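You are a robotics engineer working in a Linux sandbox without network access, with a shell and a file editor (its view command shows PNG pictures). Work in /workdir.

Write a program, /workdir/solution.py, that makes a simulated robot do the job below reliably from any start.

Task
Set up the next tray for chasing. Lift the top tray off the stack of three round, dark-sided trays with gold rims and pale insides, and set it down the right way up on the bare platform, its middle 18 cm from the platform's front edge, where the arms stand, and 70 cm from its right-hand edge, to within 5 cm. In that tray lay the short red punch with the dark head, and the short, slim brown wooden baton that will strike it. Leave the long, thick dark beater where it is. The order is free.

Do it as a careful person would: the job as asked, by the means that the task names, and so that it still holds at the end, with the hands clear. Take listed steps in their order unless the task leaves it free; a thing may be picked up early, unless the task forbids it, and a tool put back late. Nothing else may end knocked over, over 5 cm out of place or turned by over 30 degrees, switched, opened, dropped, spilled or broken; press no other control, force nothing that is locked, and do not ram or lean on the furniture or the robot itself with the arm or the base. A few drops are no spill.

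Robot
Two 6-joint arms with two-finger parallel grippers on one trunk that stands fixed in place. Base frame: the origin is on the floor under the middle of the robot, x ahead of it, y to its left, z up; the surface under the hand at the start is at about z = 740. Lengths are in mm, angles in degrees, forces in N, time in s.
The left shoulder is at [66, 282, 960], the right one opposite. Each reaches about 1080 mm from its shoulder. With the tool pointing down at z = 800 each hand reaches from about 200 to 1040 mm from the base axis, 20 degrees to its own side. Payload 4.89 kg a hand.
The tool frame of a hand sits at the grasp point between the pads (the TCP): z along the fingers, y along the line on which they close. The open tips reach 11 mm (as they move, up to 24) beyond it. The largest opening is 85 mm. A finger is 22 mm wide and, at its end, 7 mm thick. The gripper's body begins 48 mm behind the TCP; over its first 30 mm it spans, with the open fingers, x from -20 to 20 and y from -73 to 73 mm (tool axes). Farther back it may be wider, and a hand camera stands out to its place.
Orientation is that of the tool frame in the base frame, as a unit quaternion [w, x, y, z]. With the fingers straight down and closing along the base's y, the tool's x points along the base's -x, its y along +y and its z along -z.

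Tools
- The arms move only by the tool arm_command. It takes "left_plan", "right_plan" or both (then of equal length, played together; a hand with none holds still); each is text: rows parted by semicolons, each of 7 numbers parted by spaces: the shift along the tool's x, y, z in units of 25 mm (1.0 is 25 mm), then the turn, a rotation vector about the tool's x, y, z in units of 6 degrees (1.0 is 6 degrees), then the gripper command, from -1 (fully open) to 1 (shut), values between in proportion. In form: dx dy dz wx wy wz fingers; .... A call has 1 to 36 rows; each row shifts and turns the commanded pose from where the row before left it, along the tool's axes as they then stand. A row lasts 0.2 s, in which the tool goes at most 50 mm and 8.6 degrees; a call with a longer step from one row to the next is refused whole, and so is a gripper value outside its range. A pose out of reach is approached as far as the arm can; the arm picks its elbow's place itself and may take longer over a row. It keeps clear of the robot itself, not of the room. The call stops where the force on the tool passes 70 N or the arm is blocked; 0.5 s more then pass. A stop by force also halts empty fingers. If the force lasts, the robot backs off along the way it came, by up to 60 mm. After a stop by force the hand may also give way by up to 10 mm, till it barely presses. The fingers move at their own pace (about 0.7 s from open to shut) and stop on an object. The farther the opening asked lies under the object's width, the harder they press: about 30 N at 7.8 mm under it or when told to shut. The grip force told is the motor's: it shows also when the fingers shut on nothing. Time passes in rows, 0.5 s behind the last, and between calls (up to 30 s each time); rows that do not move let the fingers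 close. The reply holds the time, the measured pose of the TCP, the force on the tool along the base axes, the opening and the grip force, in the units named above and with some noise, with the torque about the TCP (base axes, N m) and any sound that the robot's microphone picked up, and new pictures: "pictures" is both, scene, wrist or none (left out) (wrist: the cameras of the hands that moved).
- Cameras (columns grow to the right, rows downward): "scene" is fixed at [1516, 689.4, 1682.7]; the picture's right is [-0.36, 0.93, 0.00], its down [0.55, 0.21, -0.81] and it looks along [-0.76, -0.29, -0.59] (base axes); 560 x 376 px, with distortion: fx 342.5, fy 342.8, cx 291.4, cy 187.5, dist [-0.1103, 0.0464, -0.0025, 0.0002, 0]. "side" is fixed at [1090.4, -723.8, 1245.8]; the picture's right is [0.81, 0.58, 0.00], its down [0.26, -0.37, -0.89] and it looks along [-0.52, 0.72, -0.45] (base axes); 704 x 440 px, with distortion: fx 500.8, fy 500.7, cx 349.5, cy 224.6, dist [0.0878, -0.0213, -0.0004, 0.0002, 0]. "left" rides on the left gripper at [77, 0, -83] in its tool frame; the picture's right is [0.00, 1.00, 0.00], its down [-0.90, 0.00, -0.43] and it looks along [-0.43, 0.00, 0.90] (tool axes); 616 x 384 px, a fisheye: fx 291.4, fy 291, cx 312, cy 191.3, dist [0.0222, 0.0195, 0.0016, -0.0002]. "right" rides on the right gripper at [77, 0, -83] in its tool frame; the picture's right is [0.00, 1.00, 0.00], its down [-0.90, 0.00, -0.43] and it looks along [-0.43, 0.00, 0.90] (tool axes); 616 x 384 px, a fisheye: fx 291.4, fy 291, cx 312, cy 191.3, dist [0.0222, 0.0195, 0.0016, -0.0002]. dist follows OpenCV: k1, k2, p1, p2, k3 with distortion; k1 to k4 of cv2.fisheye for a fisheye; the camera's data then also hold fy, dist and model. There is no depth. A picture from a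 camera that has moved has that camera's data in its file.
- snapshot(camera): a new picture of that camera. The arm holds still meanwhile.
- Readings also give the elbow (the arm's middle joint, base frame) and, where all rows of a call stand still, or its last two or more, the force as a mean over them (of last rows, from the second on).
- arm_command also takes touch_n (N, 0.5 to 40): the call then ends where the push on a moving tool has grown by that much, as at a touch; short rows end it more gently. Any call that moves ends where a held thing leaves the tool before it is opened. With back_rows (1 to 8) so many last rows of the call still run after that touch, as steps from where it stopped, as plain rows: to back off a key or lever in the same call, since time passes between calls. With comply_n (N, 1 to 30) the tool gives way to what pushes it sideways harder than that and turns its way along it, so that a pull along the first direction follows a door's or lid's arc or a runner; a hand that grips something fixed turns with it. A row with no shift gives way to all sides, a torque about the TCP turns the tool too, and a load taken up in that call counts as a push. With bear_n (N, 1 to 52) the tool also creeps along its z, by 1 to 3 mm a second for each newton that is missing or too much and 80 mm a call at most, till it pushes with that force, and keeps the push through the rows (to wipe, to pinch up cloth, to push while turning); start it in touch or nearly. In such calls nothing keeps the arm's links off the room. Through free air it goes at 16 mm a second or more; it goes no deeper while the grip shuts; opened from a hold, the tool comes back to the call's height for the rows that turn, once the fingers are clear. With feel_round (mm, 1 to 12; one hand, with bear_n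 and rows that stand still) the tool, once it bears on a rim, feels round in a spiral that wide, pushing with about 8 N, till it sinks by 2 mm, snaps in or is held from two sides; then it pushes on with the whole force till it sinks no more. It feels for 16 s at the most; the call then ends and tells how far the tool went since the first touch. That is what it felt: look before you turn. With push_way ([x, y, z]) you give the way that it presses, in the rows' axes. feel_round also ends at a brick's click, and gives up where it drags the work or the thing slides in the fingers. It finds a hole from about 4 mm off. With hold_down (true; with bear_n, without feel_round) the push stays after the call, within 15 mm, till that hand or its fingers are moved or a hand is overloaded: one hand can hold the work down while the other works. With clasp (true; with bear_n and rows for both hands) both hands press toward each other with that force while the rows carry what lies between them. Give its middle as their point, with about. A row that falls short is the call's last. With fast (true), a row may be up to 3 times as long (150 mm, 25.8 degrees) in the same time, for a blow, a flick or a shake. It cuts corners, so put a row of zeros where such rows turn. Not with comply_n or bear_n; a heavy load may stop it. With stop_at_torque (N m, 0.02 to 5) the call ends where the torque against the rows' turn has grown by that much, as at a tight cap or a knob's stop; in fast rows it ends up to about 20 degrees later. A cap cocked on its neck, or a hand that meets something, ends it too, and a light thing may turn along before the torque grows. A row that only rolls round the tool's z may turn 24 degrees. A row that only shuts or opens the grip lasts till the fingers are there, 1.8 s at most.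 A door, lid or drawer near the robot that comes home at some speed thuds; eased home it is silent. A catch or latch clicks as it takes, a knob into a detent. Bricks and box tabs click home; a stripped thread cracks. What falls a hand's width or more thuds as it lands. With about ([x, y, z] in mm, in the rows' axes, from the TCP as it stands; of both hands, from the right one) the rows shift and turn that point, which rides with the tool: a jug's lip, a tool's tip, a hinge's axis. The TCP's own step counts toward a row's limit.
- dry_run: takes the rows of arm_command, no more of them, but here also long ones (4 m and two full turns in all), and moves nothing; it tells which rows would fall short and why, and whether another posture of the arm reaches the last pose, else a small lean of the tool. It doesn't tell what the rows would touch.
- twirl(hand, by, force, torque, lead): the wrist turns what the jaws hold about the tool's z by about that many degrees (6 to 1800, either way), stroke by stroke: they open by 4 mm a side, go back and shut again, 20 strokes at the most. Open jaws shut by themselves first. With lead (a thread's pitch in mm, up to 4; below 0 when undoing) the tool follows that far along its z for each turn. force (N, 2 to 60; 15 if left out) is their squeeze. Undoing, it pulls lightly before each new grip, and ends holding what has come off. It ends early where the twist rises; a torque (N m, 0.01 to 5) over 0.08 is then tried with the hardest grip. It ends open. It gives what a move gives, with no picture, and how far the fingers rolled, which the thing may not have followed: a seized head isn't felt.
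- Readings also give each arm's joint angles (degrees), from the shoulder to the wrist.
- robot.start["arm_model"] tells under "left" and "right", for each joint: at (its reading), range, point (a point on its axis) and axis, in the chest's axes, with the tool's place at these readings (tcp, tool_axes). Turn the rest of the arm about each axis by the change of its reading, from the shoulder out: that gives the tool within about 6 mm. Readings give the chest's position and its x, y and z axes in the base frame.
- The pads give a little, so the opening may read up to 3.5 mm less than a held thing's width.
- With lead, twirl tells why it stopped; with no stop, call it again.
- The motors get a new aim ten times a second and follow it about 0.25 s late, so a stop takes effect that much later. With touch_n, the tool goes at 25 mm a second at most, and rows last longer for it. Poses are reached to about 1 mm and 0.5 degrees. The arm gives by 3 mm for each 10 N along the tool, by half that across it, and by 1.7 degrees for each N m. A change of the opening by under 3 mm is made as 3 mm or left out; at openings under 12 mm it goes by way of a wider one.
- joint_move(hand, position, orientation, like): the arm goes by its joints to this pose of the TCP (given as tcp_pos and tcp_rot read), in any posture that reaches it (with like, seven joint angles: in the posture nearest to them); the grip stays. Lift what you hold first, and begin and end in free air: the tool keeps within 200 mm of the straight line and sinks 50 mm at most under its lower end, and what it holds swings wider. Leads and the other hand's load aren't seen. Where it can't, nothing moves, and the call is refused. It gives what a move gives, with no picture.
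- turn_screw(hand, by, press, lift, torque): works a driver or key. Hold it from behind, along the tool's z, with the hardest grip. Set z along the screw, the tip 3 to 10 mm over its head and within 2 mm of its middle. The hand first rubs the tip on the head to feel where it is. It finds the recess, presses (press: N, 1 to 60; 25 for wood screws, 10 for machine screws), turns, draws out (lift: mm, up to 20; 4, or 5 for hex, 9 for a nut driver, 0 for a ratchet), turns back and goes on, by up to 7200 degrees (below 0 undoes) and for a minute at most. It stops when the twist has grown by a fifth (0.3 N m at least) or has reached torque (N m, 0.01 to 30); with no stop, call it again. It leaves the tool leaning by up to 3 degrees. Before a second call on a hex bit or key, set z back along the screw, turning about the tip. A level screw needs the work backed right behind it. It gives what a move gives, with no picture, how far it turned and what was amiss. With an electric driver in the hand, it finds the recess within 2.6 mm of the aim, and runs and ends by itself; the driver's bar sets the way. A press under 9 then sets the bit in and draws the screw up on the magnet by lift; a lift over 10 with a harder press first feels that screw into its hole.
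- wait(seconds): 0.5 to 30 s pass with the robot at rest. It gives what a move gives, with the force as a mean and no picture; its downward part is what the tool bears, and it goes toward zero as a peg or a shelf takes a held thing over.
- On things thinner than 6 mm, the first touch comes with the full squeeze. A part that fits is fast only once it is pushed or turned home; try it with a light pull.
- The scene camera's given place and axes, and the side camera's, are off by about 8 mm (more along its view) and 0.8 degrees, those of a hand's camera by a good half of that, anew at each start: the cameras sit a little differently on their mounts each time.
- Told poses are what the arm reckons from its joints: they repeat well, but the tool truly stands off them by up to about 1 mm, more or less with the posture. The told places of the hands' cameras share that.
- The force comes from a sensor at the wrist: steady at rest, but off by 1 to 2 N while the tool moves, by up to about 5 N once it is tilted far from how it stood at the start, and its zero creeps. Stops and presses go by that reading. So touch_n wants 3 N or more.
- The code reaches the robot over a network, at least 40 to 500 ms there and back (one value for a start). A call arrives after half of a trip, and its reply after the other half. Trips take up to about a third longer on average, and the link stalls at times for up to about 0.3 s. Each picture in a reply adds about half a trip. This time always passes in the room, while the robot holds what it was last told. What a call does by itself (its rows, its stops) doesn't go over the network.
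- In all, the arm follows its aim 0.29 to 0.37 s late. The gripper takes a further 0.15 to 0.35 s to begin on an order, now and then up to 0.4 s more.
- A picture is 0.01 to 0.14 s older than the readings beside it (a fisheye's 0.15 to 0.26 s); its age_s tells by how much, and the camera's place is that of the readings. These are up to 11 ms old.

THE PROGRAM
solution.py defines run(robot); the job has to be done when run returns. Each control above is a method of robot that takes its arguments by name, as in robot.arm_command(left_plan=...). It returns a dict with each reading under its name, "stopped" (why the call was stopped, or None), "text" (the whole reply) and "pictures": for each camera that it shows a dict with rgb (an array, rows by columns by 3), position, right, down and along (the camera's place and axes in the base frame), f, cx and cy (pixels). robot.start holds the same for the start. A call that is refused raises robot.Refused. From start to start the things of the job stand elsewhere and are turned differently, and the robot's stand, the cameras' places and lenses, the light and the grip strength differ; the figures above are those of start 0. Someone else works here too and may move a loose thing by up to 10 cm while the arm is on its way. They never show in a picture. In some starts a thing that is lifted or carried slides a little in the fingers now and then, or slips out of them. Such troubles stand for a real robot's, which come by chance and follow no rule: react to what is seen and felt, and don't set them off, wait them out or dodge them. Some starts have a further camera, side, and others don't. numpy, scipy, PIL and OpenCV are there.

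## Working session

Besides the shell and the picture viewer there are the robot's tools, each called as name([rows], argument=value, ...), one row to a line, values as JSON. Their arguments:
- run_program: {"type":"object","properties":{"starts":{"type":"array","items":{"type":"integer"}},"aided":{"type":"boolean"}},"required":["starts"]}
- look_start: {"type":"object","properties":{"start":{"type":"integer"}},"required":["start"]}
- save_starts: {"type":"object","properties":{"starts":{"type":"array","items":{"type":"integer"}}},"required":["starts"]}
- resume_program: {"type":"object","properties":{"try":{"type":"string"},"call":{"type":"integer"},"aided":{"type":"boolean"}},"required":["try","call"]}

Start 0 reads:
time_s: 0.0
left_tcp_pos: [648.4, 313.1, 1063.9]
left_tcp_rot: [0.0, 0.0, 1.0, 0.0]
left_force: [0.0, 0.0, 0.0]
left_wrist_torque: [0.0, 0.0, 0.0]
left_grip_width: 85.3
left_grasp_force: 0.1
left_joint angles: [-2.7, 13.1, 0.0, 86.8, 100.0, 90.0, -2.7]
left_elbow: [157.0, 417.9, 1373.8]
right_tcp_pos: [608.7, -219.7, 1096.8]
right_tcp_rot: [0.0, 0.001, 1.0, 0.0]
right_force: [0.0, 0.0, 0.0]
right_wrist_torque: [0.0, 0.0, 0.0]
right_grip_width: 85.3
right_grasp_force: 0.1
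right_joint angles: [6.8, 10.7, 0.0, 85.0, 95.7, 90.0, 6.9]
right_elbow: [137.0, -404.0, 1377.9]
chest position: [-0.0, -0.2, 960.2]
chest axes: [[1.0, -0.0002, 0.0], [0.0002, 1.0, 0.0], [0.0, 0.0, 1.0]]
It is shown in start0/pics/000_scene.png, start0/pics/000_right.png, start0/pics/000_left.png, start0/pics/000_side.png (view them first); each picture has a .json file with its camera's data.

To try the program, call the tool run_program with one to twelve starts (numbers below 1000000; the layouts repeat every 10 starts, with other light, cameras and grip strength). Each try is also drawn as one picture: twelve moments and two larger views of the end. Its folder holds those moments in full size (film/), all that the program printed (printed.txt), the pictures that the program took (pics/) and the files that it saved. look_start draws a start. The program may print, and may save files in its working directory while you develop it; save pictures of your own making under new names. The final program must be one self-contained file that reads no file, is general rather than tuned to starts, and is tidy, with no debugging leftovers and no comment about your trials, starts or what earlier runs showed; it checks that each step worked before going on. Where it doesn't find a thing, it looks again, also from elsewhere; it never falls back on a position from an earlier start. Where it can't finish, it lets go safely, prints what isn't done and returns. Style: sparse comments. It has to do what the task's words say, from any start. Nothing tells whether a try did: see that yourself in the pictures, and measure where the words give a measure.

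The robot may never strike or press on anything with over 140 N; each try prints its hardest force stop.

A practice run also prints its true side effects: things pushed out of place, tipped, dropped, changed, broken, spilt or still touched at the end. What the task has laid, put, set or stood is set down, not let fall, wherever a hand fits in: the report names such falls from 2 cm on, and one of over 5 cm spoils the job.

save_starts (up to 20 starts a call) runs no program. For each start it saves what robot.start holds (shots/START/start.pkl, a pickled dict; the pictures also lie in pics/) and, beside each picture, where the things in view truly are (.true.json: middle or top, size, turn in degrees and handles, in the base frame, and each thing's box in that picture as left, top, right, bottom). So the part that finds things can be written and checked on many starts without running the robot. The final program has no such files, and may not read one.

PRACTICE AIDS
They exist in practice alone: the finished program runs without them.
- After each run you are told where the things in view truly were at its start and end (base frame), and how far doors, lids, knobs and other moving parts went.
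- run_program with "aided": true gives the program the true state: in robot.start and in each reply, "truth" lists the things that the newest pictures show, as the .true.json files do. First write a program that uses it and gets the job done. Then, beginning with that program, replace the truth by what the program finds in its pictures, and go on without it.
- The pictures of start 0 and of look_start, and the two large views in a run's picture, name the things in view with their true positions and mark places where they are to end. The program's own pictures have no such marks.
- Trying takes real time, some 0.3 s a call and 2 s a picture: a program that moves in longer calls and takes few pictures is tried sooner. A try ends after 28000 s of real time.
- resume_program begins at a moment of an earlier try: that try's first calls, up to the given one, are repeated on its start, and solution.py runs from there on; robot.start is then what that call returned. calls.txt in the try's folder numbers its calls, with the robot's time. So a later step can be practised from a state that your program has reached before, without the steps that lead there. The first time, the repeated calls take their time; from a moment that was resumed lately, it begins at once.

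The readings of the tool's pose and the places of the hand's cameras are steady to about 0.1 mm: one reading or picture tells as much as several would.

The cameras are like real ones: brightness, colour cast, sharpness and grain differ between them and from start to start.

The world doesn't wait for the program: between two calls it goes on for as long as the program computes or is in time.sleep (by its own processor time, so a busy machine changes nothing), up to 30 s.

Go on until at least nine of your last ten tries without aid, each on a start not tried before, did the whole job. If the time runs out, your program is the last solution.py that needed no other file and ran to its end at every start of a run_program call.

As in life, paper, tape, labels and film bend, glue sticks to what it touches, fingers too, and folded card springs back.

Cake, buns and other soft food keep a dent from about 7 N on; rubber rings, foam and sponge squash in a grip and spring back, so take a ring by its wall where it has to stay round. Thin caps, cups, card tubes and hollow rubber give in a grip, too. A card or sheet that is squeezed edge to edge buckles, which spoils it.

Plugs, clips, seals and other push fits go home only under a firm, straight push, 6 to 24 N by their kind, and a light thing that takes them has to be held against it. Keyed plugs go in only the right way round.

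```bash
cd /workdir; ls -laR . | head -50; for f in start0/pics/*.json; do echo $f; cat $f; echo; done; nproc; python3 -c "import cv2, scipy, numpy; print(cv2.__version__, scipy.__version__, numpy.__version__)"
```

```text
.:
total 16
drwxr-xr-x  4 agent agent 4096 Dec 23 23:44 .
drwxr-xr-x 22 root  root  4096 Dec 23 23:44 ..
drwxr-xr-x  2 agent agent 4096 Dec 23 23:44 pics
drwxr-xr-x  3 agent agent 4096 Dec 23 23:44 start0

./pics:
total 8
drwxr-xr-x 2 agent agent 4096 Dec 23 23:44 .
drwxr-xr-x 4 agent agent 4096 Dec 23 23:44 ..

./start0:
total 12
drwxr-xr-x 3 agent agent 4096 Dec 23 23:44 .
drwxr-xr-x 4 agent agent 4096 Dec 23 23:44 ..
drwxr-xr-x 2 agent agent 4096 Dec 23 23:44 pics

./start0/pics:
total 1484
drwxr-xr-x 2 agent agent   4096 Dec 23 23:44 .
drwxr-xr-x 3 agent agent   4096 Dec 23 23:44 ..
-rw-r--r-- 1 agent agent    269 Jan  1  1970 000_left.json
-rw-r--r-- 1 agent agent 353151 Jan  1  1970 000_left.png
-rw-r--r-- 1 agent agent    272 Jan  1  1970 000_right.json
-rw-r--r-- 1 agent agent 402296 Jan  1  1970 000_right.png
-rw-r--r-- 1 agent agent    275 Jan  1  1970 000_scene.json
-rw-r--r-- 1 agent agent 317886 Jan  1  1970 000_scene.png
-rw-r--r-- 1 agent agent    276 Jan  1  1970 000_side.json
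-rw-r--r-- 1 agent agent 413495 Jan  1  1970 000_side.png
start0/pics/000_left.json
{"position": [571.2, 313.3, 1147.0], "right": [-0.0005, 1.0, -0.001], "down": [0.9023, 0.001, 0.4312], "along": [0.4312, -0.0007, -0.9023], "f": 291.4, "cx": 312.0, "cy": 191.3, "fy": 291.0, "dist": [0.0222, 0.0195, 0.0016, -0.0002], "model": "fisheye", "age_s": 0.211}
start0/pics/000_right.json
{"position": [531.5, -219.3, 1180.9], "right": [0.0005, 1.0, -0.0005], "down": [0.9024, -0.0002, 0.4309], "along": [0.4309, -0.0007, -0.9024], "f": 291.4, "cx": 312.0, "cy": 191.3, "fy": 291.0, "dist": [0.0222, 0.0195, 0.0016, -0.0002], "model": "fisheye", "age_s": 0.229}
start0/pics/000_scene.json
{"position": [1516.0, 689.4, 1682.7], "right": [-0.3622, 0.9321, 0.0], "down": [0.5462, 0.2122, -0.8103], "along": [-0.7553, -0.2935, -0.586], "f": 342.5, "cx": 291.4, "cy": 187.5, "fy": 342.8, "dist": [-0.1103, 0.0464, -0.0025, 0.0002, 0], "model": "radial", "age_s": 0.091}
start0/pics/000_side.json
{"position": [1090.4, -723.8, 1245.8], "right": [0.8133, 0.5818, 0.0], "down": [0.2645, -0.3698, -0.8906], "along": [-0.5182, 0.7244, -0.4547], "f": 500.8, "cx": 349.5, "cy": 224.6, "fy": 500.7, "dist": [0.0878, -0.0213, -0.0004, 0.0002, 0], "model": "radial", "age_s": 0.096}
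2
4.12.0 1.16.1 2.3.5
```

View /workdir/start0/pics/000_scene.png

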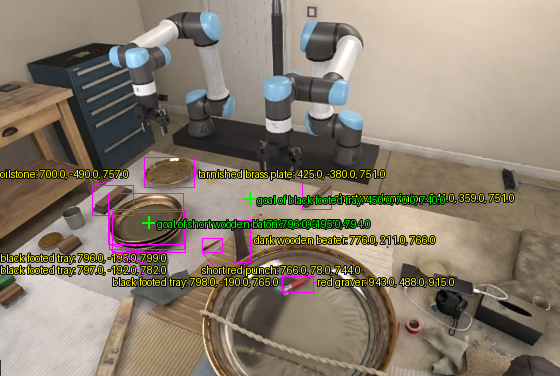

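View /workdir/start0/pics/000_right.png

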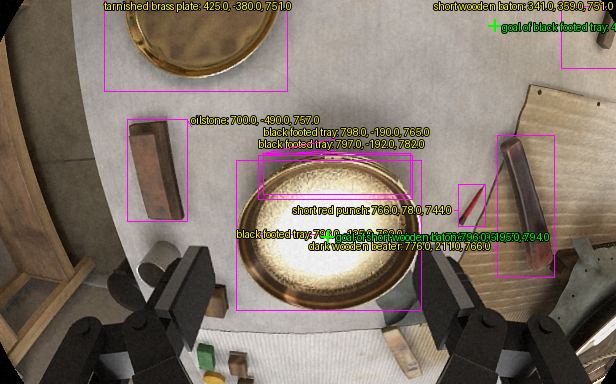

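View /workdir/start0/pics/000_left.png

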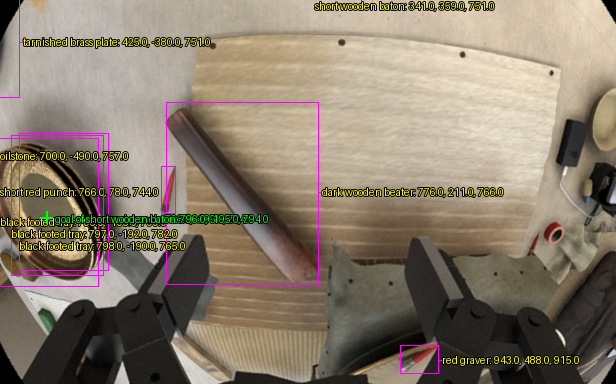

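View /workdir/start0/pics/000_side.png

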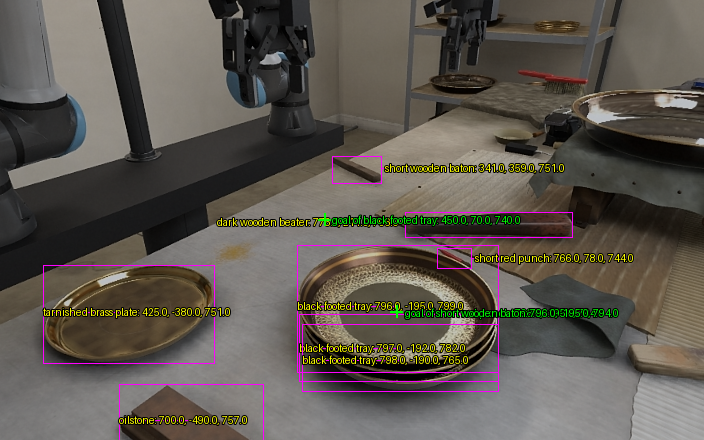

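save_starts(starts=[0,1,2,3,4,5,6,7,8,9,10,11,12,13,14,15,16,17,18,19])

```text
shots/0: start.pkl, pics/000_scene.true.json, pics/000_right.true.json, pics/000_left.true.json, pics/000_side.true.json
shots/1: start.pkl, pics/000_scene.true.json, pics/000_right.true.json, pics/000_left.true.json, pics/000_side.true.json
shots/2: start.pkl, pics/000_scene.true.json, pics/000_right.true.json, pics/000_left.true.json, pics/000_side.true.json
shots/3: start.pkl, pics/000_scene.true.json, pics/000_right.true.json, pics/000_left.true.json, pics/000_side.true.json
shots/4: start.pkl, pics/000_scene.true.json, pics/000_right.true.json, pics/000_left.true.json, pics/000_side.true.json
shots/5: start.pkl, pics/000_scene.true.json, pics/000_right.true.json, pics/000_left.true.json, pics/000_side.true.json
shots/6: start.pkl, pics/000_scene.true.json, pics/000_right.true.json, pics/000_left.true.json, pics/000_side.true.json
shots/7: start.pkl, pics/000_scene.true.json, pics/000_right.true.json, pics/000_left.true.json, pics/000_side.true.json
shots/8: start.pkl, pics/000_scene.true.json, pics/000_right.true.json, pics/000_left.true.json, pics/000_side.true.json
shots/9: start.pkl, pics/000_scene.true.json, pics/000_right.true.json, pics/000_left.true.json, pics/000_side.true.json
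shots/10: start.pkl, pics/000_scene.true.json, pics/000_right.true.json, pics/000_left.true.json, pics/000_side.true.json
shots/11: start.pkl, pics/000_scene.true.json, pics/000_right.true.json, pics/000_left.true.json, pics/000_side.true.json
shots/12: start.pkl, pics/000_scene.true.json, pics/000_right.true.json, pics/000_left.true.json, pics/000_side.true.json
shots/13: start.pkl, pics/000_scene.true.json, pics/000_right.true.json, pics/000_left.true.json, pics/000_side.true.json
shots/14: start.pkl, pics/000_scene.true.json, pics/000_right.true.json, pics/000_left.true.json, pics/000_side.true.json
shots/15: start.pkl, pics/000_scene.true.json, pics/000_right.true.json, pics/000_left.true.json, pics/000_side.true.json
shots/16: start.pkl, pics/000_scene.true.json, pics/000_right.true.json, pics/000_left.true.json, pics/000_side.true.json
shots/17: start.pkl, pics/000_scene.true.json, pics/000_right.true.json, pics/000_left.true.json, pics/000_side.true.json
shots/18: start.pkl, pics/000_scene.true.json, pics/000_right.true.json, pics/000_left.true.json, pics/000_side.true.json
shots/19: start.pkl, pics/000_scene.true.json, pics/000_right.true.json, pics/000_left.true.json, pics/000_side.true.json
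```

```bash
cd /workdir; ls -R shots/0; cat shots/0/pics/000_scene.true.json; echo; python3 -c "
import pickle
d=pickle.load(open('shots/0/start.pkl','rb'))
for k,v in d.items():
    if k=='pictures':
        for c,p in v.items(): print(c,{a:(b if a!='rgb' else b.shape) for a,b in p.items()})
    else: print(k,':',v)
"
```

```text
shots/0:
pics
start.pkl

shots/0/pics:
000_left.json
000_left.png
000_left.true.json
000_right.json
000_right.png
000_right.true.json
000_scene.json
000_scene.png
000_scene.true.json
000_side.json
000_side.png
000_side.true.json
{"time_s": 0.0, "things": [{"name": "black footed tray", "centre": [796.0, -195.0, 799.0], "size": [283.0, 283.0, 51.0], "yaw": 0.0, "tilt": 0, "foot_top_z": [774.0, 825.0], "box": [108, 193, 183, 244]}, {"name": "platform front strip", "top": [403.0, 535.0, 740.0], "size": [1120.0, 256.0], "yaw": -90.0}, {"name": "short red punch", "centre": [766.0, 78.0, 744.0], "size": [13.0, 13.0, 89.0], "yaw": 66.0, "tilt": 88, "foot_top_z": [736.0, 753.0], "box": [202, 238, 222, 252]}, {"name": "short wooden baton", "centre": [341.0, 359.0, 751.0], "size": [197.0, 28.0, 22.0], "yaw": -18.0, "tilt": 0, "foot_top_z": [740.0, 762.0], "box": [302, 183, 331, 209]}, {"name": "dark wooden beater", "centre": [776.0, 211.0, 766.0], "size": [333.0, 60.0, 40.0], "yaw": 35.0, "tilt": 0, "foot_top_z": [746.0, 786.0], "box": [233, 220, 250, 262]}, {"name": "black footed tray", "centre": [797.0, -192.0, 782.0], "size": [283.0, 283.0, 51.0], "yaw": -45.0, "tilt": 0, "foot_top_z": [757.0, 808.0], "box": [109, 209, 184, 249]}, {"name": "red graver", "centre": [943.0, 488.0, 915.0], "size": [16.0, 16.0, 98.0], "yaw": 53.0, "tilt": 87, "foot_top_z": [905.0, 925.0], "box": [282, 276, 313, 292]}, {"name": "black footed tray", "centre": [798.0, -190.0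, 765.0], "size": [283.0, 283.0, 51.0], "yaw": -90.0, "tilt": 0, "foot_top_z": [740.0, 791.0], "box": [112, 211, 185, 252]}, {"name": "tarnished brass plate", "centre": [425.0, -380.0, 751.0], "size": [243.0, 243.0, 23.0], "yaw": -90.0, "tilt": 0, "foot_top_z": [740.0, 763.0], "box": [144, 157, 194, 187]}, {"name": "oilstone", "centre": [700.0, -490.0, 757.0], "size": [180.0, 70.0, 34.0], "yaw": 0.0, "tilt": 0, "foot_top_z": [740.0, 774.0], "box": [92, 185, 133, 215]}]}
stopped : None
text : time_s: 0.0
left_tcp_pos: [648.4, 313.1, 1063.9]
left_tcp_rot: [0.0, 0.0, 1.0, 0.0]
left_force: [0.0, 0.0, 0.0]
left_wrist_torque: [0.0, 0.0, 0.0]
left_grip_width: 85.3
left_grasp_force: 0.1
left_joint angles: [-2.7, 13.1, 0.0, 86.8, 100.0, 90.0, -2.7]
left_elbow: [157.0, 417.9, 1373.8]
right_tcp_pos: [608.7, -219.7, 1096.8]
right_tcp_rot: [0.0, 0.001, 1.0, 0.0]
right_force: [0.0, 0.0, 0.0]
right_wrist_torque: [0.0, 0.0, 0.0]
right_grip_width: 85.3
right_grasp_force: 0.1
right_joint angles: [6.8, 10.7, 0.0, 85.0, 95.7, 90.0, 6.9]
right_elbow: [137.0, -404.0, 1377.9]
chest position: [-0.0, -0.2, 960.2]
chest axes: [[1.0, -0.0002, 0.0], [0.0002, 1.0, 0.0], [0.0, 0.0, 1.0]]
time_s : 0.0
left_tcp_pos : [648.4, 313.1, 1063.9]
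left_tcp_rot : [0.0, 0.0, 1.0, 0.0]
left_force : [0.0, 0.0, 0.0]
left_wrist_torque : [0.0, 0.0, 0.0]
left_grip_width : 85.3
left_grasp_force : 0.1
left_joint angles : [-2.7, 13.1, 0.0, 86.8, 100.0, 90.0, -2.7]
left_elbow : [157.0, 417.9, 1373.8]
right_tcp_pos : [608.7, -219.7, 1096.8]
right_tcp_rot : [0.0, 0.001, 1.0, 0.0]
right_force : [0.0, 0.0, 0.0]
right_wrist_torque : [0.0, 0.0, 0.0]
right_grip_width : 85.3
right_grasp_force : 0.1
right_joint angles : [6.8, 10.7, 0.0, 85.0, 95.7, 90.0, 6.9]
right_elbow : [137.0, -404.0, 1377.9]
chest position : [-0.0, -0.2, 960.2]
chest axes : [[1.0, -0.0002, 0.0], [0.0002, 1.0, 0.0], [0.0, 0.0, 1.0]]
scene {'position': array([1516. ,  689.4, 1682.7]), 'right': array([-0.3622,  0.9321,  0.    ]), 'down': array([ 0.5462,  0.2122, -0.8103]), 'along': array([-0.7553, -0.2935, -0.586 ]), 'f': 342.5, 'cx': 291.4, 'cy': 187.5, 'fy': 342.8, 'dist': array([-0.1103,  0.0464, -0.0025,  0.0002,  0.    ]), 'model': 'radial', 'age_s': 0.091, 'rgb': (376, 560, 3)}
right {'position': array([ 531.5, -219.3, 1180.9]), 'right': array([ 5.e-04,  1.e+00, -5.e-04]), 'down': array([ 9.024e-01, -2.000e-04,  4.309e-01]), 'along': array([ 4.309e-01, -7.000e-04, -9.024e-01]), 'f': 291.4, 'cx': 312.0, 'cy': 191.3, 'fy': 291.0, 'dist': array([ 0.0222,  0.0195,  0.0016, -0.0002]), 'model': 'fisheye', 'age_s': 0.229, 'rgb': (384, 616, 3)}
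left {'position': array([ 571.2,  313.3, 1147. ]), 'right': array([-5.e-04,  1.e+00, -1.e-03]), 'down': array([0.9023, 0.001 , 0.4312]), 'along': array([ 4.312e-01, -7.000e-04, -9.023e-01]), 'f': 291.4, 'cx': 312.0, 'cy': 191.3, 'fy': 291.0, 'dist': array([ 0.0222,  0.0195,  0.0016, -0.0002]), 'model': 'fisheye', 'age_s': 0.211, 'rgb': (384, 616, 3)}
side {'position': array([1090.4, -723.8, 1245.8]), 'right': array([0.8133, 0.5818, 0.    ]), 'down': array([ 0.2645, -0.3698, -0.8906]), 'along': array([-0.5182,  0.7244, -0.4547]), 'f': 500.8, 'cx': 349.5, 'cy': 224.6, 'fy': 500.7, 'dist': array([ 0.0878, -0.0213, -0.0004,  0.0002,  0.    ]), 'model': 'radial', 'age_s': 0.096, 'rgb': (440, 704, 3)}
arm_model : {'left': {'at': [-2.7, 13.13, 0.0, 86.84, 99.98, 89.98, -2.7], 'range': [[-170.0, 170.0], [-95.0, 112.0], [0.0, 0.0], [2.0, 164.0], [-66.0, 273.0], [-170.0, 170.0], [-175.0, 175.0]], 'point': [[60.0, 420.0, 0.0], [66.5, 282.2, 0.0], [66.5, 282.2, 0.0], [156.8, 417.6, 413.9], [542.4, 435.7, 346.0], [548.4, 308.9, 346.0], [648.3, 313.6, 246.0]], 'axis': [[0.0, 0.0, -1.0], [-0.0471, 0.9989, 0.0], [0.0, 0.0, 0.0], [-0.0471, 0.9989, 0.0], [0.0471, -0.9989, 0.0], [0.9989, 0.0471, 0.0], [-0.0001, 0.0003, 1.0]], 'slides': [False, False, False, False, False, False, False], 'tcp': [648.3, 313.5, 104.0], 'tool_axes': [[-1.0, 0.0001, -0.0001], [0.0001, 1.0, -0.0003], [0.0001, -0.0003, -1.0]]}, 'right': {'at': [6.79, 10.67, 0.0, 85.0, 95.66, 89.98, 6.88], 'range': [[-170.0, 170.0], [-95.0, 112.0], [0.0, 0.0], [2.0, 164.0], [-66.0, 273.0], [-170.0, 170.0], [-175.0, 175.0]], 'point': [[60.0, -420.0, 0.0], [43.7, -283.0, 0.0], [43.7, -283.0, 0.0], [137.3, -403.8, 417.7], [524.6, -357.6, 378.9], [509.6, -231.5, 378.9], [608.9, -219.7, 278.9]], 'axis': [[0.0, 0.0, 1.0], [-0.1182, 0.993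, 0.0], [0.0, 0.0, 0.0], [-0.1182, 0.993, 0.0], [0.1182, -0.993, 0.0], [-0.993, -0.1182, 0.0002], [-0.0002, 0.0003, -1.0]], 'slides': [False, False, False, False, False, False, False], 'tcp': [608.9, -219.6, 136.9], 'tool_axes': [[-1.0, 0.0016, 0.0002], [0.0016, 1.0, 0.0003], [-0.0002, 0.0003, -1.0]]}}
```

```bash
cd /workdir; cat > tr.py <<'E'
import pickle,json,glob,sys
def truth(s):
    T={}
    for f in glob.glob(f'shots/{s}/pics/*.true.json'):
        for t in json.load(open(f))['things']:
            k=t['name']+str(t.get('centre',t.get('top')))
            T[k]=t
    return sorted(T.values(),key=lambda t:(t['name'],-t.get('centre',t.get('top'))[2]))
if __name__=='__main__':
  for s in sys.argv[1:]:
    d=pickle.load(open(f'shots/{s}/start.pkl','rb'))
    print('==',s,list(d['pictures']),d['left_tcp_pos'],d['right_tcp_pos'],d['chest position'],d['chest axes'][0], d['pictures']['scene']['position'])
    for t in truth(s):
        print('   ',{k:v for k,v in t.items() if k!='box'})
E
python3 tr.py 0 1 2 3 4 5 6 7 8 9 10 11 | sed "s/'//g; s/\.0//g"
```

```text
== 0 [scene, right, left, side] [648.4, 313.1, 1063.9] [608.7, -219.7, 1096.8] [-0, -0.2, 960.2] [1, -0002, 0] [1516.   689.4 1682.7]
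    {name: black footed tray, centre: [796, -195, 799], size: [283, 283, 51], yaw: 0, tilt: 0, foot_top_z: [774, 825]}
    {name: black footed tray, centre: [797, -192, 782], size: [283, 283, 51], yaw: -45, tilt: 0, foot_top_z: [757, 808]}
    {name: black footed tray, centre: [798, -190, 765], size: [283, 283, 51], yaw: -90, tilt: 0, foot_top_z: [740, 791]}
    {name: dark wooden beater, centre: [776, 211, 766], size: [333, 60, 40], yaw: 35, tilt: 0, foot_top_z: [746, 786]}
    {name: oilstone, centre: [700, -490, 757], size: [180, 70, 34], yaw: 0, tilt: 0, foot_top_z: [740, 774]}
    {name: platform front strip, top: [403, 535, 740], size: [1120, 256], yaw: -90}
    {name: red graver, centre: [943, 488, 915], size: [16, 16, 98], yaw: 53, tilt: 87, foot_top_z: [905, 925]}
    {name: short red punch, centre: [766, 78, 744], size: [13, 13, 89], yaw: 66, tilt: 88, foot_top_z: [736, 753]}
    {name: short wooden baton, centre: [341, 359, 751], size: [197, 28, 22], yaw: -18, tilt: 0, foot_top_z: [740, 762]}
    {name: tarnished brass plate, centre: [425, -380, 751], size: [243, 243, 23], yaw: -90, tilt: 0, foot_top_z: [740, 763]}
== 1 [scene, right, left, side] [627.1, 300.8, 1128.9] [550.5, -270.7, 1123.5] [-0.2, 0.1, 960] [1, -0002, 0] [1106.4 -553.5 1660.9]
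    {name: black footed tray, centre: [796, -245, 799], size: [283, 283, 51], yaw: 0, tilt: 0, foot_top_z: [774, 825]}
    {name: black footed tray, centre: [797, -242, 782], size: [283, 283, 51], yaw: -45, tilt: 0, foot_top_z: [757, 808]}
    {name: black footed tray, centre: [798, -240, 765], size: [283, 283, 51], yaw: -90, tilt: 0, foot_top_z: [740, 791]}
    {name: dark wooden beater, centre: [776, 161, 766], size: [333, 60, 40], yaw: 35, tilt: 0, foot_top_z: [746, 786]}
    {name: platform front strip, top: [403, 485, 740], size: [1120, 256], yaw: -90}
    {name: red graver, centre: [943, 438, 915], size: [16, 16, 98], yaw: 53, tilt: 87, foot_top_z: [905, 925]}
    {name: short red punch, centre: [766, 28, 744], size: [13, 13, 89], yaw: 66, tilt: 88, foot_top_z: [736, 753]}
    {name: short wooden baton, centre: [333, 463, 751], size: [197, 28, 22], yaw: 121, tilt: 0, foot_top_z: [740, 762]}
    {name: tarnished brass plate, centre: [425, -430, 751], size: [243, 243, 23], yaw: -90, tilt: 0, foot_top_z: [740, 763]}
== 2 [scene, right, left, side] [513.8, 224.5, 1111.5] [628.3, -237.6, 1086.4] [-0.1, -0.1, 960] [1, -0002, 0] [1189.4 -212.7 1923.9]
    {name: black footed tray, centre: [846, -245, 799], size: [283, 283, 51], yaw: 0, tilt: 0, foot_top_z: [774, 825]}
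    {name: black footed tray, centre: [847, -242, 782], size: [283, 283, 51], yaw: -45, tilt: 0, foot_top_z: [757, 808]}
    {name: black footed tray, centre: [848, -240, 765], size: [283, 283, 51], yaw: -90, tilt: 0, foot_top_z: [740, 791]}
    {name: platform front strip, top: [453, 485, 740], size: [1120, 256], yaw: -90}
    {name: short red punch, centre: [816, 28, 744], size: [13, 13, 89], yaw: 66, tilt: 88, foot_top_z: [736, 753]}
    {name: short wooden baton, centre: [401, 281, 751], size: [197, 28, 22], yaw: 48, tilt: 0, foot_top_z: [740, 762]}
    {name: tarnished brass plate, centre: [475, -430, 751], size: [243, 243, 23], yaw: -90, tilt: 0, foot_top_z: [740, 763]}
== 3 [scene, right, left, side] [554.6, 81.4, 1084.8] [593.7, -447.5, 1138.3] [0.1, -0.1, 959.9] [1, -0002, 0] [1187.7 -626.9 1619.1]
    {name: black footed tray, centre: [796, -345, 799], size: [283, 283, 51], yaw: 0, tilt: 0, foot_top_z: [774, 825]}
    {name: black footed tray, centre: [797, -342, 782], size: [283, 283, 51], yaw: -45, tilt: 0, foot_top_z: [757, 808]}
    {name: black footed tray, centre: [798, -340, 765], size: [283, 283, 51], yaw: -90, tilt: 0, foot_top_z: [740, 791]}
    {name: dark wooden beater, centre: [776, 61, 766], size: [333, 60, 40], yaw: 35, tilt: 0, foot_top_z: [746, 786]}
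    {name: oilstone, centre: [700, -640, 757], size: [180, 70, 34], yaw: 0, tilt: 0, foot_top_z: [740, 774]}
    {name: platform front strip, top: [403, 385, 740], size: [1120, 256], yaw: -90}
    {name: short red punch, centre: [766, -72, 744], size: [13, 13, 89], yaw: 66, tilt: 88, foot_top_z: [736, 753]}
    {name: short wooden baton, centre: [314, 334, 751], size: [197, 28, 22], yaw: -78, tilt: 0, foot_top_z: [740, 762]}
    {name: tarnished brass plate, centre: [425, -530, 751], size: [243, 243, 23], yaw: -90, tilt: 0, foot_top_z: [740, 763]}
== 4 [scene, right, left, side] [548.9, 253.8, 1059.7] [640.1, -266.8, 1035] [-0.2, -0.1, 960] [1, -0002, 0] [ 319.4 1448.8 1551.1]
    {name: black footed tray, centre: [746, -244, 799], size: [283, 283, 51], yaw: 0, tilt: 0, foot_top_z: [774, 825]}
    {name: black footed tray, centre: [747, -242, 782], size: [283, 283, 51], yaw: -45, tilt: 0, foot_top_z: [757, 808]}
    {name: black footed tray, centre: [748, -240, 765], size: [283, 283, 51], yaw: -90, tilt: 0, foot_top_z: [740, 791]}
    {name: dark wooden beater, centre: [726, 161, 766], size: [333, 60, 40], yaw: 35, tilt: 0, foot_top_z: [746, 786]}
    {name: oilstone, centre: [650, -540, 757], size: [180, 70, 34], yaw: 0, tilt: 0, foot_top_z: [740, 774]}
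    {name: platform front strip, top: [353, 485, 740], size: [1120, 256], yaw: -90}
    {name: punch tin, centre: [830, -570, 775], size: [68, 66, 70], yaw: -90, tilt: 0, foot_top_z: [740, 810]}
    {name: red graver, centre: [893, 438, 915], size: [16, 16, 98], yaw: 53, tilt: 87, foot_top_z: [905, 925]}
    {name: short red punch, centre: [716, 28, 744], size: [13, 13, 89], yaw: 66, tilt: 88, foot_top_z: [736, 753]}
    {name: short wooden baton, centre: [290, 319, 751], size: [197, 28, 22], yaw: -95, tilt: 0, foot_top_z: [740, 762]}
    {name: tarnished brass plate, centre: [375, -430, 751], size: [243, 243, 23], yaw: -90, tilt: 0, foot_top_z: [740, 763]}
== 5 [scene, right, left, side] [531.2, 275.2, 1055] [608.3, -233.2, 1081.2] [-0.1, -0.1, 960] [1, -0002, 0] [1377.9  826.9 1740.3]
    {name: black footed tray, centre: [746, -194, 799], size: [283, 283, 51], yaw: 0, tilt: 0, foot_top_z: [774, 825]}
    {name: black footed tray, centre: [747, -192, 782], size: [283, 283, 51], yaw: -45, tilt: 0, foot_top_z: [757, 808]}
    {name: black footed tray, centre: [748, -190, 765], size: [283, 283, 51], yaw: -90, tilt: 0, foot_top_z: [740, 791]}
    {name: dark wooden beater, centre: [726, 211, 766], size: [333, 60, 40], yaw: 35, tilt: 0, foot_top_z: [746, 786]}
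    {name: oilstone, centre: [650, -490, 757], size: [180, 70, 34], yaw: 0, tilt: 0, foot_top_z: [740, 774]}
    {name: platform front strip, top: [353, 535, 740], size: [1120, 256], yaw: -90}
    {name: red graver, centre: [893, 488, 915], size: [16, 16, 98], yaw: 53, tilt: 87, foot_top_z: [905, 925]}
    {name: short red punch, centre: [716, 78, 744], size: [13, 13, 89], yaw: 66, tilt: 88, foot_top_z: [736, 753]}
    {name: short wooden baton, centre: [388, 338, 751], size: [197, 28, 22], yaw: 134, tilt: 0, foot_top_z: [740, 762]}
    {name: tarnished brass plate, centre: [375, -380, 751], size: [243, 243, 23], yaw: -90, tilt: 0, foot_top_z: [740, 763]}
== 6 [scene, right, left, side] [534.8, 166.5, 1109.4] [521.4, -205.6, 1129.8] [0.1, 0, 960] [1, -0002, 0] [1253.6 1185.8 2086.9]
    {name: black footed tray, centre: [746, -244, 799], size: [283, 283, 51], yaw: 0, tilt: 0, foot_top_z: [774, 825]}
    {name: black footed tray, centre: [747, -242, 782], size: [283, 283, 51], yaw: -45, tilt: 0, foot_top_z: [757, 808]}
    {name: black footed tray, centre: [748, -240, 765], size: [283, 283, 51], yaw: -90, tilt: 0, foot_top_z: [740, 791]}
    {name: dark wooden beater, centre: [726, 161, 766], size: [333, 60, 40], yaw: 35, tilt: 0, foot_top_z: [746, 786]}
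    {name: platform front strip, top: [353, 485, 740], size: [1120, 256], yaw: -90}
    {name: short red punch, centre: [716, 28, 744], size: [13, 13, 89], yaw: 66, tilt: 88, foot_top_z: [736, 753]}
    {name: short wooden baton, centre: [409, 317, 751], size: [197, 28, 22], yaw: -100, tilt: 0, foot_top_z: [740, 762]}
== 7 [scene, right, left, side] [601.2, 206.7, 1094.1] [581.4, -197.3, 1034.9] [0, 0.1, 960] [1, -0002, 0] [1548.5  576.2 1744.5]
    {name: black footed tray, centre: [846, -245, 799], size: [283, 283, 51], yaw: 0, tilt: 0, foot_top_z: [774, 825]}
    {name: black footed tray, centre: [847, -242, 782], size: [283, 283, 51], yaw: -45, tilt: 0, foot_top_z: [757, 808]}
    {name: black footed tray, centre: [848, -240, 765], size: [283, 283, 51], yaw: -90, tilt: 0, foot_top_z: [740, 791]}
    {name: dark wooden beater, centre: [826, 161, 766], size: [333, 60, 40], yaw: 35, tilt: 0, foot_top_z: [746, 786]}
    {name: platform front strip, top: [453, 485, 740], size: [1120, 256], yaw: -90}
    {name: short red punch, centre: [816, 28, 744], size: [13, 13, 89], yaw: 66, tilt: 88, foot_top_z: [736, 753]}
    {name: short wooden baton, centre: [471, 381, 751], size: [197, 28, 22], yaw: 129, tilt: 0, foot_top_z: [740, 762]}
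    {name: tarnished brass plate, centre: [475, -430, 751], size: [243, 243, 23], yaw: -90, tilt: 0, foot_top_z: [740, 763]}
== 8 [scene, right, left, side] [501.1, 251.4, 1115.7] [649.4, -266.3, 1070.4] [-0, 0, 959.9] [1, -0002, 0] [1187.8 -445.9 1612. ]
    {name: black footed tray, centre: [746, -194, 799], size: [283, 283, 51], yaw: 0, tilt: 0, foot_top_z: [774, 825]}
    {name: black footed tray, centre: [747, -192, 782], size: [283, 283, 51], yaw: -45, tilt: 0, foot_top_z: [757, 808]}
    {name: black footed tray, centre: [748, -190, 765], size: [283, 283, 51], yaw: -90, tilt: 0, foot_top_z: [740, 791]}
    {name: dark wooden beater, centre: [726, 211, 766], size: [333, 60, 40], yaw: 35, tilt: 0, foot_top_z: [746, 786]}
    {name: oilstone, centre: [650, -490, 757], size: [180, 70, 34], yaw: 0, tilt: 0, foot_top_z: [740, 774]}
    {name: platform front strip, top: [353, 535, 740], size: [1120, 256], yaw: -90}
    {name: punch tin, centre: [830, -520, 775], size: [68, 66, 70], yaw: -90, tilt: 0, foot_top_z: [740, 810]}
    {name: short red punch, centre: [716, 78, 744], size: [13, 13, 89], yaw: 66, tilt: 88, foot_top_z: [736, 753]}
    {name: short wooden baton, centre: [408, 361, 751], size: [197, 28, 22], yaw: 92, tilt: 0, foot_top_z: [740, 762]}
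    {name: tarnished brass plate, centre: [375, -380, 751], size: [243, 243, 23], yaw: -90, tilt: 0, foot_top_z: [740, 763]}
== 9 [scene, right, left, side] [645.8, 357.5, 1060.5] [533.3, -171.8, 1110.6] [-0.2, 0.1, 960] [1, -0002, 0] [1486.8  367.6 2219. ]
    {name: big engraved tray, centre: [1012, 483, 936], size: [460, 460, 60], yaw: -78, tilt: 0, foot_top_z: [906, 966]}
    {name: black footed tray, centre: [746, -244, 799], size: [283, 283, 51], yaw: 0, tilt: 0, foot_top_z: [774, 825]}
    {name: black footed tray, centre: [747, -242, 782], size: [283, 283, 51], yaw: -45, tilt: 0, foot_top_z: [757, 808]}
    {name: black footed tray, centre: [748, -240, 765], size: [283, 283, 51], yaw: -90, tilt: 0, foot_top_z: [740, 791]}
    {name: dark wooden beater, centre: [726, 161, 766], size: [333, 60, 40], yaw: 35, tilt: 0, foot_top_z: [746, 786]}
    {name: platform front strip, top: [353, 485, 740], size: [1120, 256], yaw: -90}
    {name: red graver, centre: [893, 438, 915], size: [16, 16, 98], yaw: 53, tilt: 87, foot_top_z: [905, 925]}
    {name: short red punch, centre: [716, 28, 744], size: [13, 13, 89], yaw: 66, tilt: 88, foot_top_z: [736, 753]}
    {name: short wooden baton, centre: [325, 469, 751], size: [197, 28, 22], yaw: 51, tilt: 0, foot_top_z: [740, 762]}
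== 10 [scene, right, left, side] [521, 207.1, 1124.5] [506.7, -238.9, 1081] [-0.1, 0.1, 960] [1, -0002, 0] [1421.5  325.6 1849.3]
    {name: black footed tray, centre: [796, -195, 799], size: [283, 283, 51], yaw: 0, tilt: 0, foot_top_z: [774, 825]}
    {name: black footed tray, centre: [797, -192, 782], size: [283, 283, 51], yaw: -45, tilt: 0, foot_top_z: [757, 808]}
    {name: black footed tray, centre: [798, -190, 765], size: [283, 283, 51], yaw: -90, tilt: 0, foot_top_z: [740, 791]}
    {name: platform front strip, top: [403, 535, 740], size: [1120, 256], yaw: -90}
    {name: short red punch, centre: [766, 78, 744], size: [13, 13, 89], yaw: 66, tilt: 88, foot_top_z: [736, 753]}
    {name: short wooden baton, centre: [341, 359, 751], size: [197, 28, 22], yaw: -18, tilt: 0, foot_top_z: [740, 762]}
    {name: tarnished brass plate, centre: [425, -380, 751], size: [243, 243, 23], yaw: -90, tilt: 0, foot_top_z: [740, 763]}
== 11 [scene, right, left, side] [553, 302, 1134.9] [566.2, -208.7, 1039.3] [0.1, -0.2, 960] [1, -0002, 0] [1420.  -136.7 1721.2]
    {name: black footed tray, centre: [796, -245, 799], size: [283, 283, 51], yaw: 0, tilt: 0, foot_top_z: [774, 825]}
    {name: black footed tray, centre: [797, -242, 782], size: [283, 283, 51], yaw: -45, tilt: 0, foot_top_z: [757, 808]}
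    {name: black footed tray, centre: [798, -240, 765], size: [283, 283, 51], yaw: -90, tilt: 0, foot_top_z: [740, 791]}
    {name: platform front strip, top: [403, 485, 740], size: [1120, 256], yaw: -90}
    {name: short red punch, centre: [766, 28, 744], size: [13, 13, 89], yaw: 66, tilt: 88, foot_top_z: [736, 753]}
    {name: short wooden baton, centre: [333, 463, 751], size: [197, 28, 22], yaw: 121, tilt: 0, foot_top_z: [740, 762]}
    {name: tarnished brass plate, centre: [425, -430, 751], size: [243, 243, 23], yaw: -90, tilt: 0, foot_top_z: [740, 763]}
```

```bash
cd /workdir; mkdir -p v; python3 -c "
import cv2,numpy as np
for cam in ['scene','left','right']:
  ims=[cv2.resize(cv2.imread(f'shots/{s}/pics/000_{cam}.png'),(616,400)) for s in range(12)]
  cv2.imwrite(f'v/all_{cam}.png',np.vstack([np.hstack(ims[i:i+3]) for i in range(0,12,3)]))
"; python3 -c "
import pickle
for s in range(20):
  d=pickle.load(open(f'/workdir/shots/{s}/start.pkl','rb'))
  print(s,[(c,p['rgb'].shape,p['f'],p['model']) for c,p in d['pictures'].items()])
"
```

```text
0 [('scene', (376, 560, 3), 342.5, 'radial'), ('right', (384, 616, 3), 291.4, 'fisheye'), ('left', (384, 616, 3), 291.4, 'fisheye'), ('side', (440, 704, 3), 500.8, 'radial')]
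1 [('scene', (376, 560, 3), 306.0, 'radial'), ('right', (384, 616, 3), 291.4, 'fisheye'), ('left', (384, 616, 3), 291.4, 'fisheye'), ('side', (440, 704, 3), 428.3, 'radial')]
2 [('scene', (376, 560, 3), 303.9, 'radial'), ('right', (384, 616, 3), 291.4, 'fisheye'), ('left', (384, 616, 3), 291.4, 'fisheye'), ('side', (440, 704, 3), 516.2, 'radial')]
3 [('scene', (376, 560, 3), 309.0, 'radial'), ('right', (384, 616, 3), 291.4, 'fisheye'), ('left', (384, 616, 3), 291.4, 'fisheye'), ('side', (440, 704, 3), 564.9, 'radial')]
4 [('scene', (376, 560, 3), 288.1, 'radial'), ('right', (384, 616, 3), 291.4, 'fisheye'), ('left', (384, 616, 3), 291.4, 'fisheye'), ('side', (440, 704, 3), 580.3, 'radial')]
5 [('scene', (376, 560, 3), 348.0, 'radial'), ('right', (384, 616, 3), 291.4, 'fisheye'), ('left', (384, 616, 3), 291.4, 'fisheye'), ('side', (440, 704, 3), 526.2, 'radial')]
6 [('scene', (376, 560, 3), 467.7, 'radial'), ('right', (384, 616, 3), 291.4, 'fisheye'), ('left', (384, 616, 3), 291.4, 'fisheye'), ('side', (440, 704, 3), 590.0, 'radial')]
7 [('scene', (376, 560, 3), 348.7, 'radial'), ('right', (384, 616, 3), 291.4, 'fisheye'), ('left', (384, 616, 3), 291.4, 'fisheye'), ('side', (440, 704, 3), 590.0, 'radial')]
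8 [('scene', (376, 560, 3), 340.2, 'radial'), ('right', (384, 616, 3), 291.4, 'fisheye'), ('left', (384, 616, 3), 291.4, 'fisheye'), ('side', (440, 704, 3), 384.1, 'radial')]
9 [('scene', (376, 560, 3), 463.6, 'radial'), ('right', (384, 616, 3), 291.4, 'fisheye'), ('left', (384, 616, 3), 291.4, 'fisheye'), ('side', (440, 704, 3), 549.3, 'radial')]
10 [('scene', (376, 560, 3), 370.6, 'radial'), ('right', (384, 616, 3), 291.4, 'fisheye'), ('left', (384, 616, 3), 291.4, 'fisheye'), ('side', (440, 704, 3), 590.0, 'radial')]
11 [('scene', (376, 560, 3), 418.4, 'radial'), ('right', (384, 616, 3), 291.4, 'fisheye'), ('left', (384, 616, 3), 291.4, 'fisheye'), ('side', (440, 704, 3), 412.6, 'radial')]
12 [('scene', (376, 560, 3), 257.7, 'radial'), ('right', (384, 616, 3), 291.4, 'fisheye'), ('left', (384, 616, 3), 291.4, 'fisheye'), ('side', (440, 704, 3), 532.3, 'radial')]
13 [('scene', (376, 560, 3), 384.9, 'radial'), ('right', (384, 616, 3), 291.4, 'fisheye'), ('left', (384, 616, 3), 291.4, 'fisheye'), ('side', (440, 704, 3), 590.0, 'radial')]
14 [('scene', (376, 560, 3), 374.5, 'radial'), ('right', (384, 616, 3), 291.4, 'fisheye'), ('left', (384, 616, 3), 291.4, 'fisheye'), ('side', (440, 704, 3), 379.4, 'radial')]
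15 [('scene', (376, 560, 3), 423.8, 'radial'), ('right', (384, 616, 3), 291.4, 'fisheye'), ('left', (384, 616, 3), 291.4, 'fisheye'), ('side', (440, 704, 3), 590.0, 'radial')]
16 [('scene', (376, 560, 3), 399.8, 'radial'), ('right', (384, 616, 3), 291.4, 'fisheye'), ('left', (384, 616, 3), 291.4, 'fisheye'), ('side', (440, 704, 3), 521.8, 'radial')]
17 [('scene', (376, 560, 3), 466.9, 'radial'), ('right', (384, 616, 3), 291.4, 'fisheye'), ('left', (384, 616, 3), 291.4, 'fisheye'), ('side', (440, 704, 3), 590.0, 'radial')]
18 [('scene', (376, 560, 3), 422.0, 'radial'), ('right', (384, 616, 3), 291.4, 'fisheye'), ('left', (384, 616, 3), 291.4, 'fisheye'), ('side', (440, 704, 3), 590.0, 'radial')]
19 [('scene', (376, 560, 3), 467.7, 'radial'), ('right', (384, 616, 3), 291.4, 'fisheye'), ('left', (384, 616, 3), 291.4, 'fisheye'), ('side', (440, 704, 3), 469.1, 'radial')]
```

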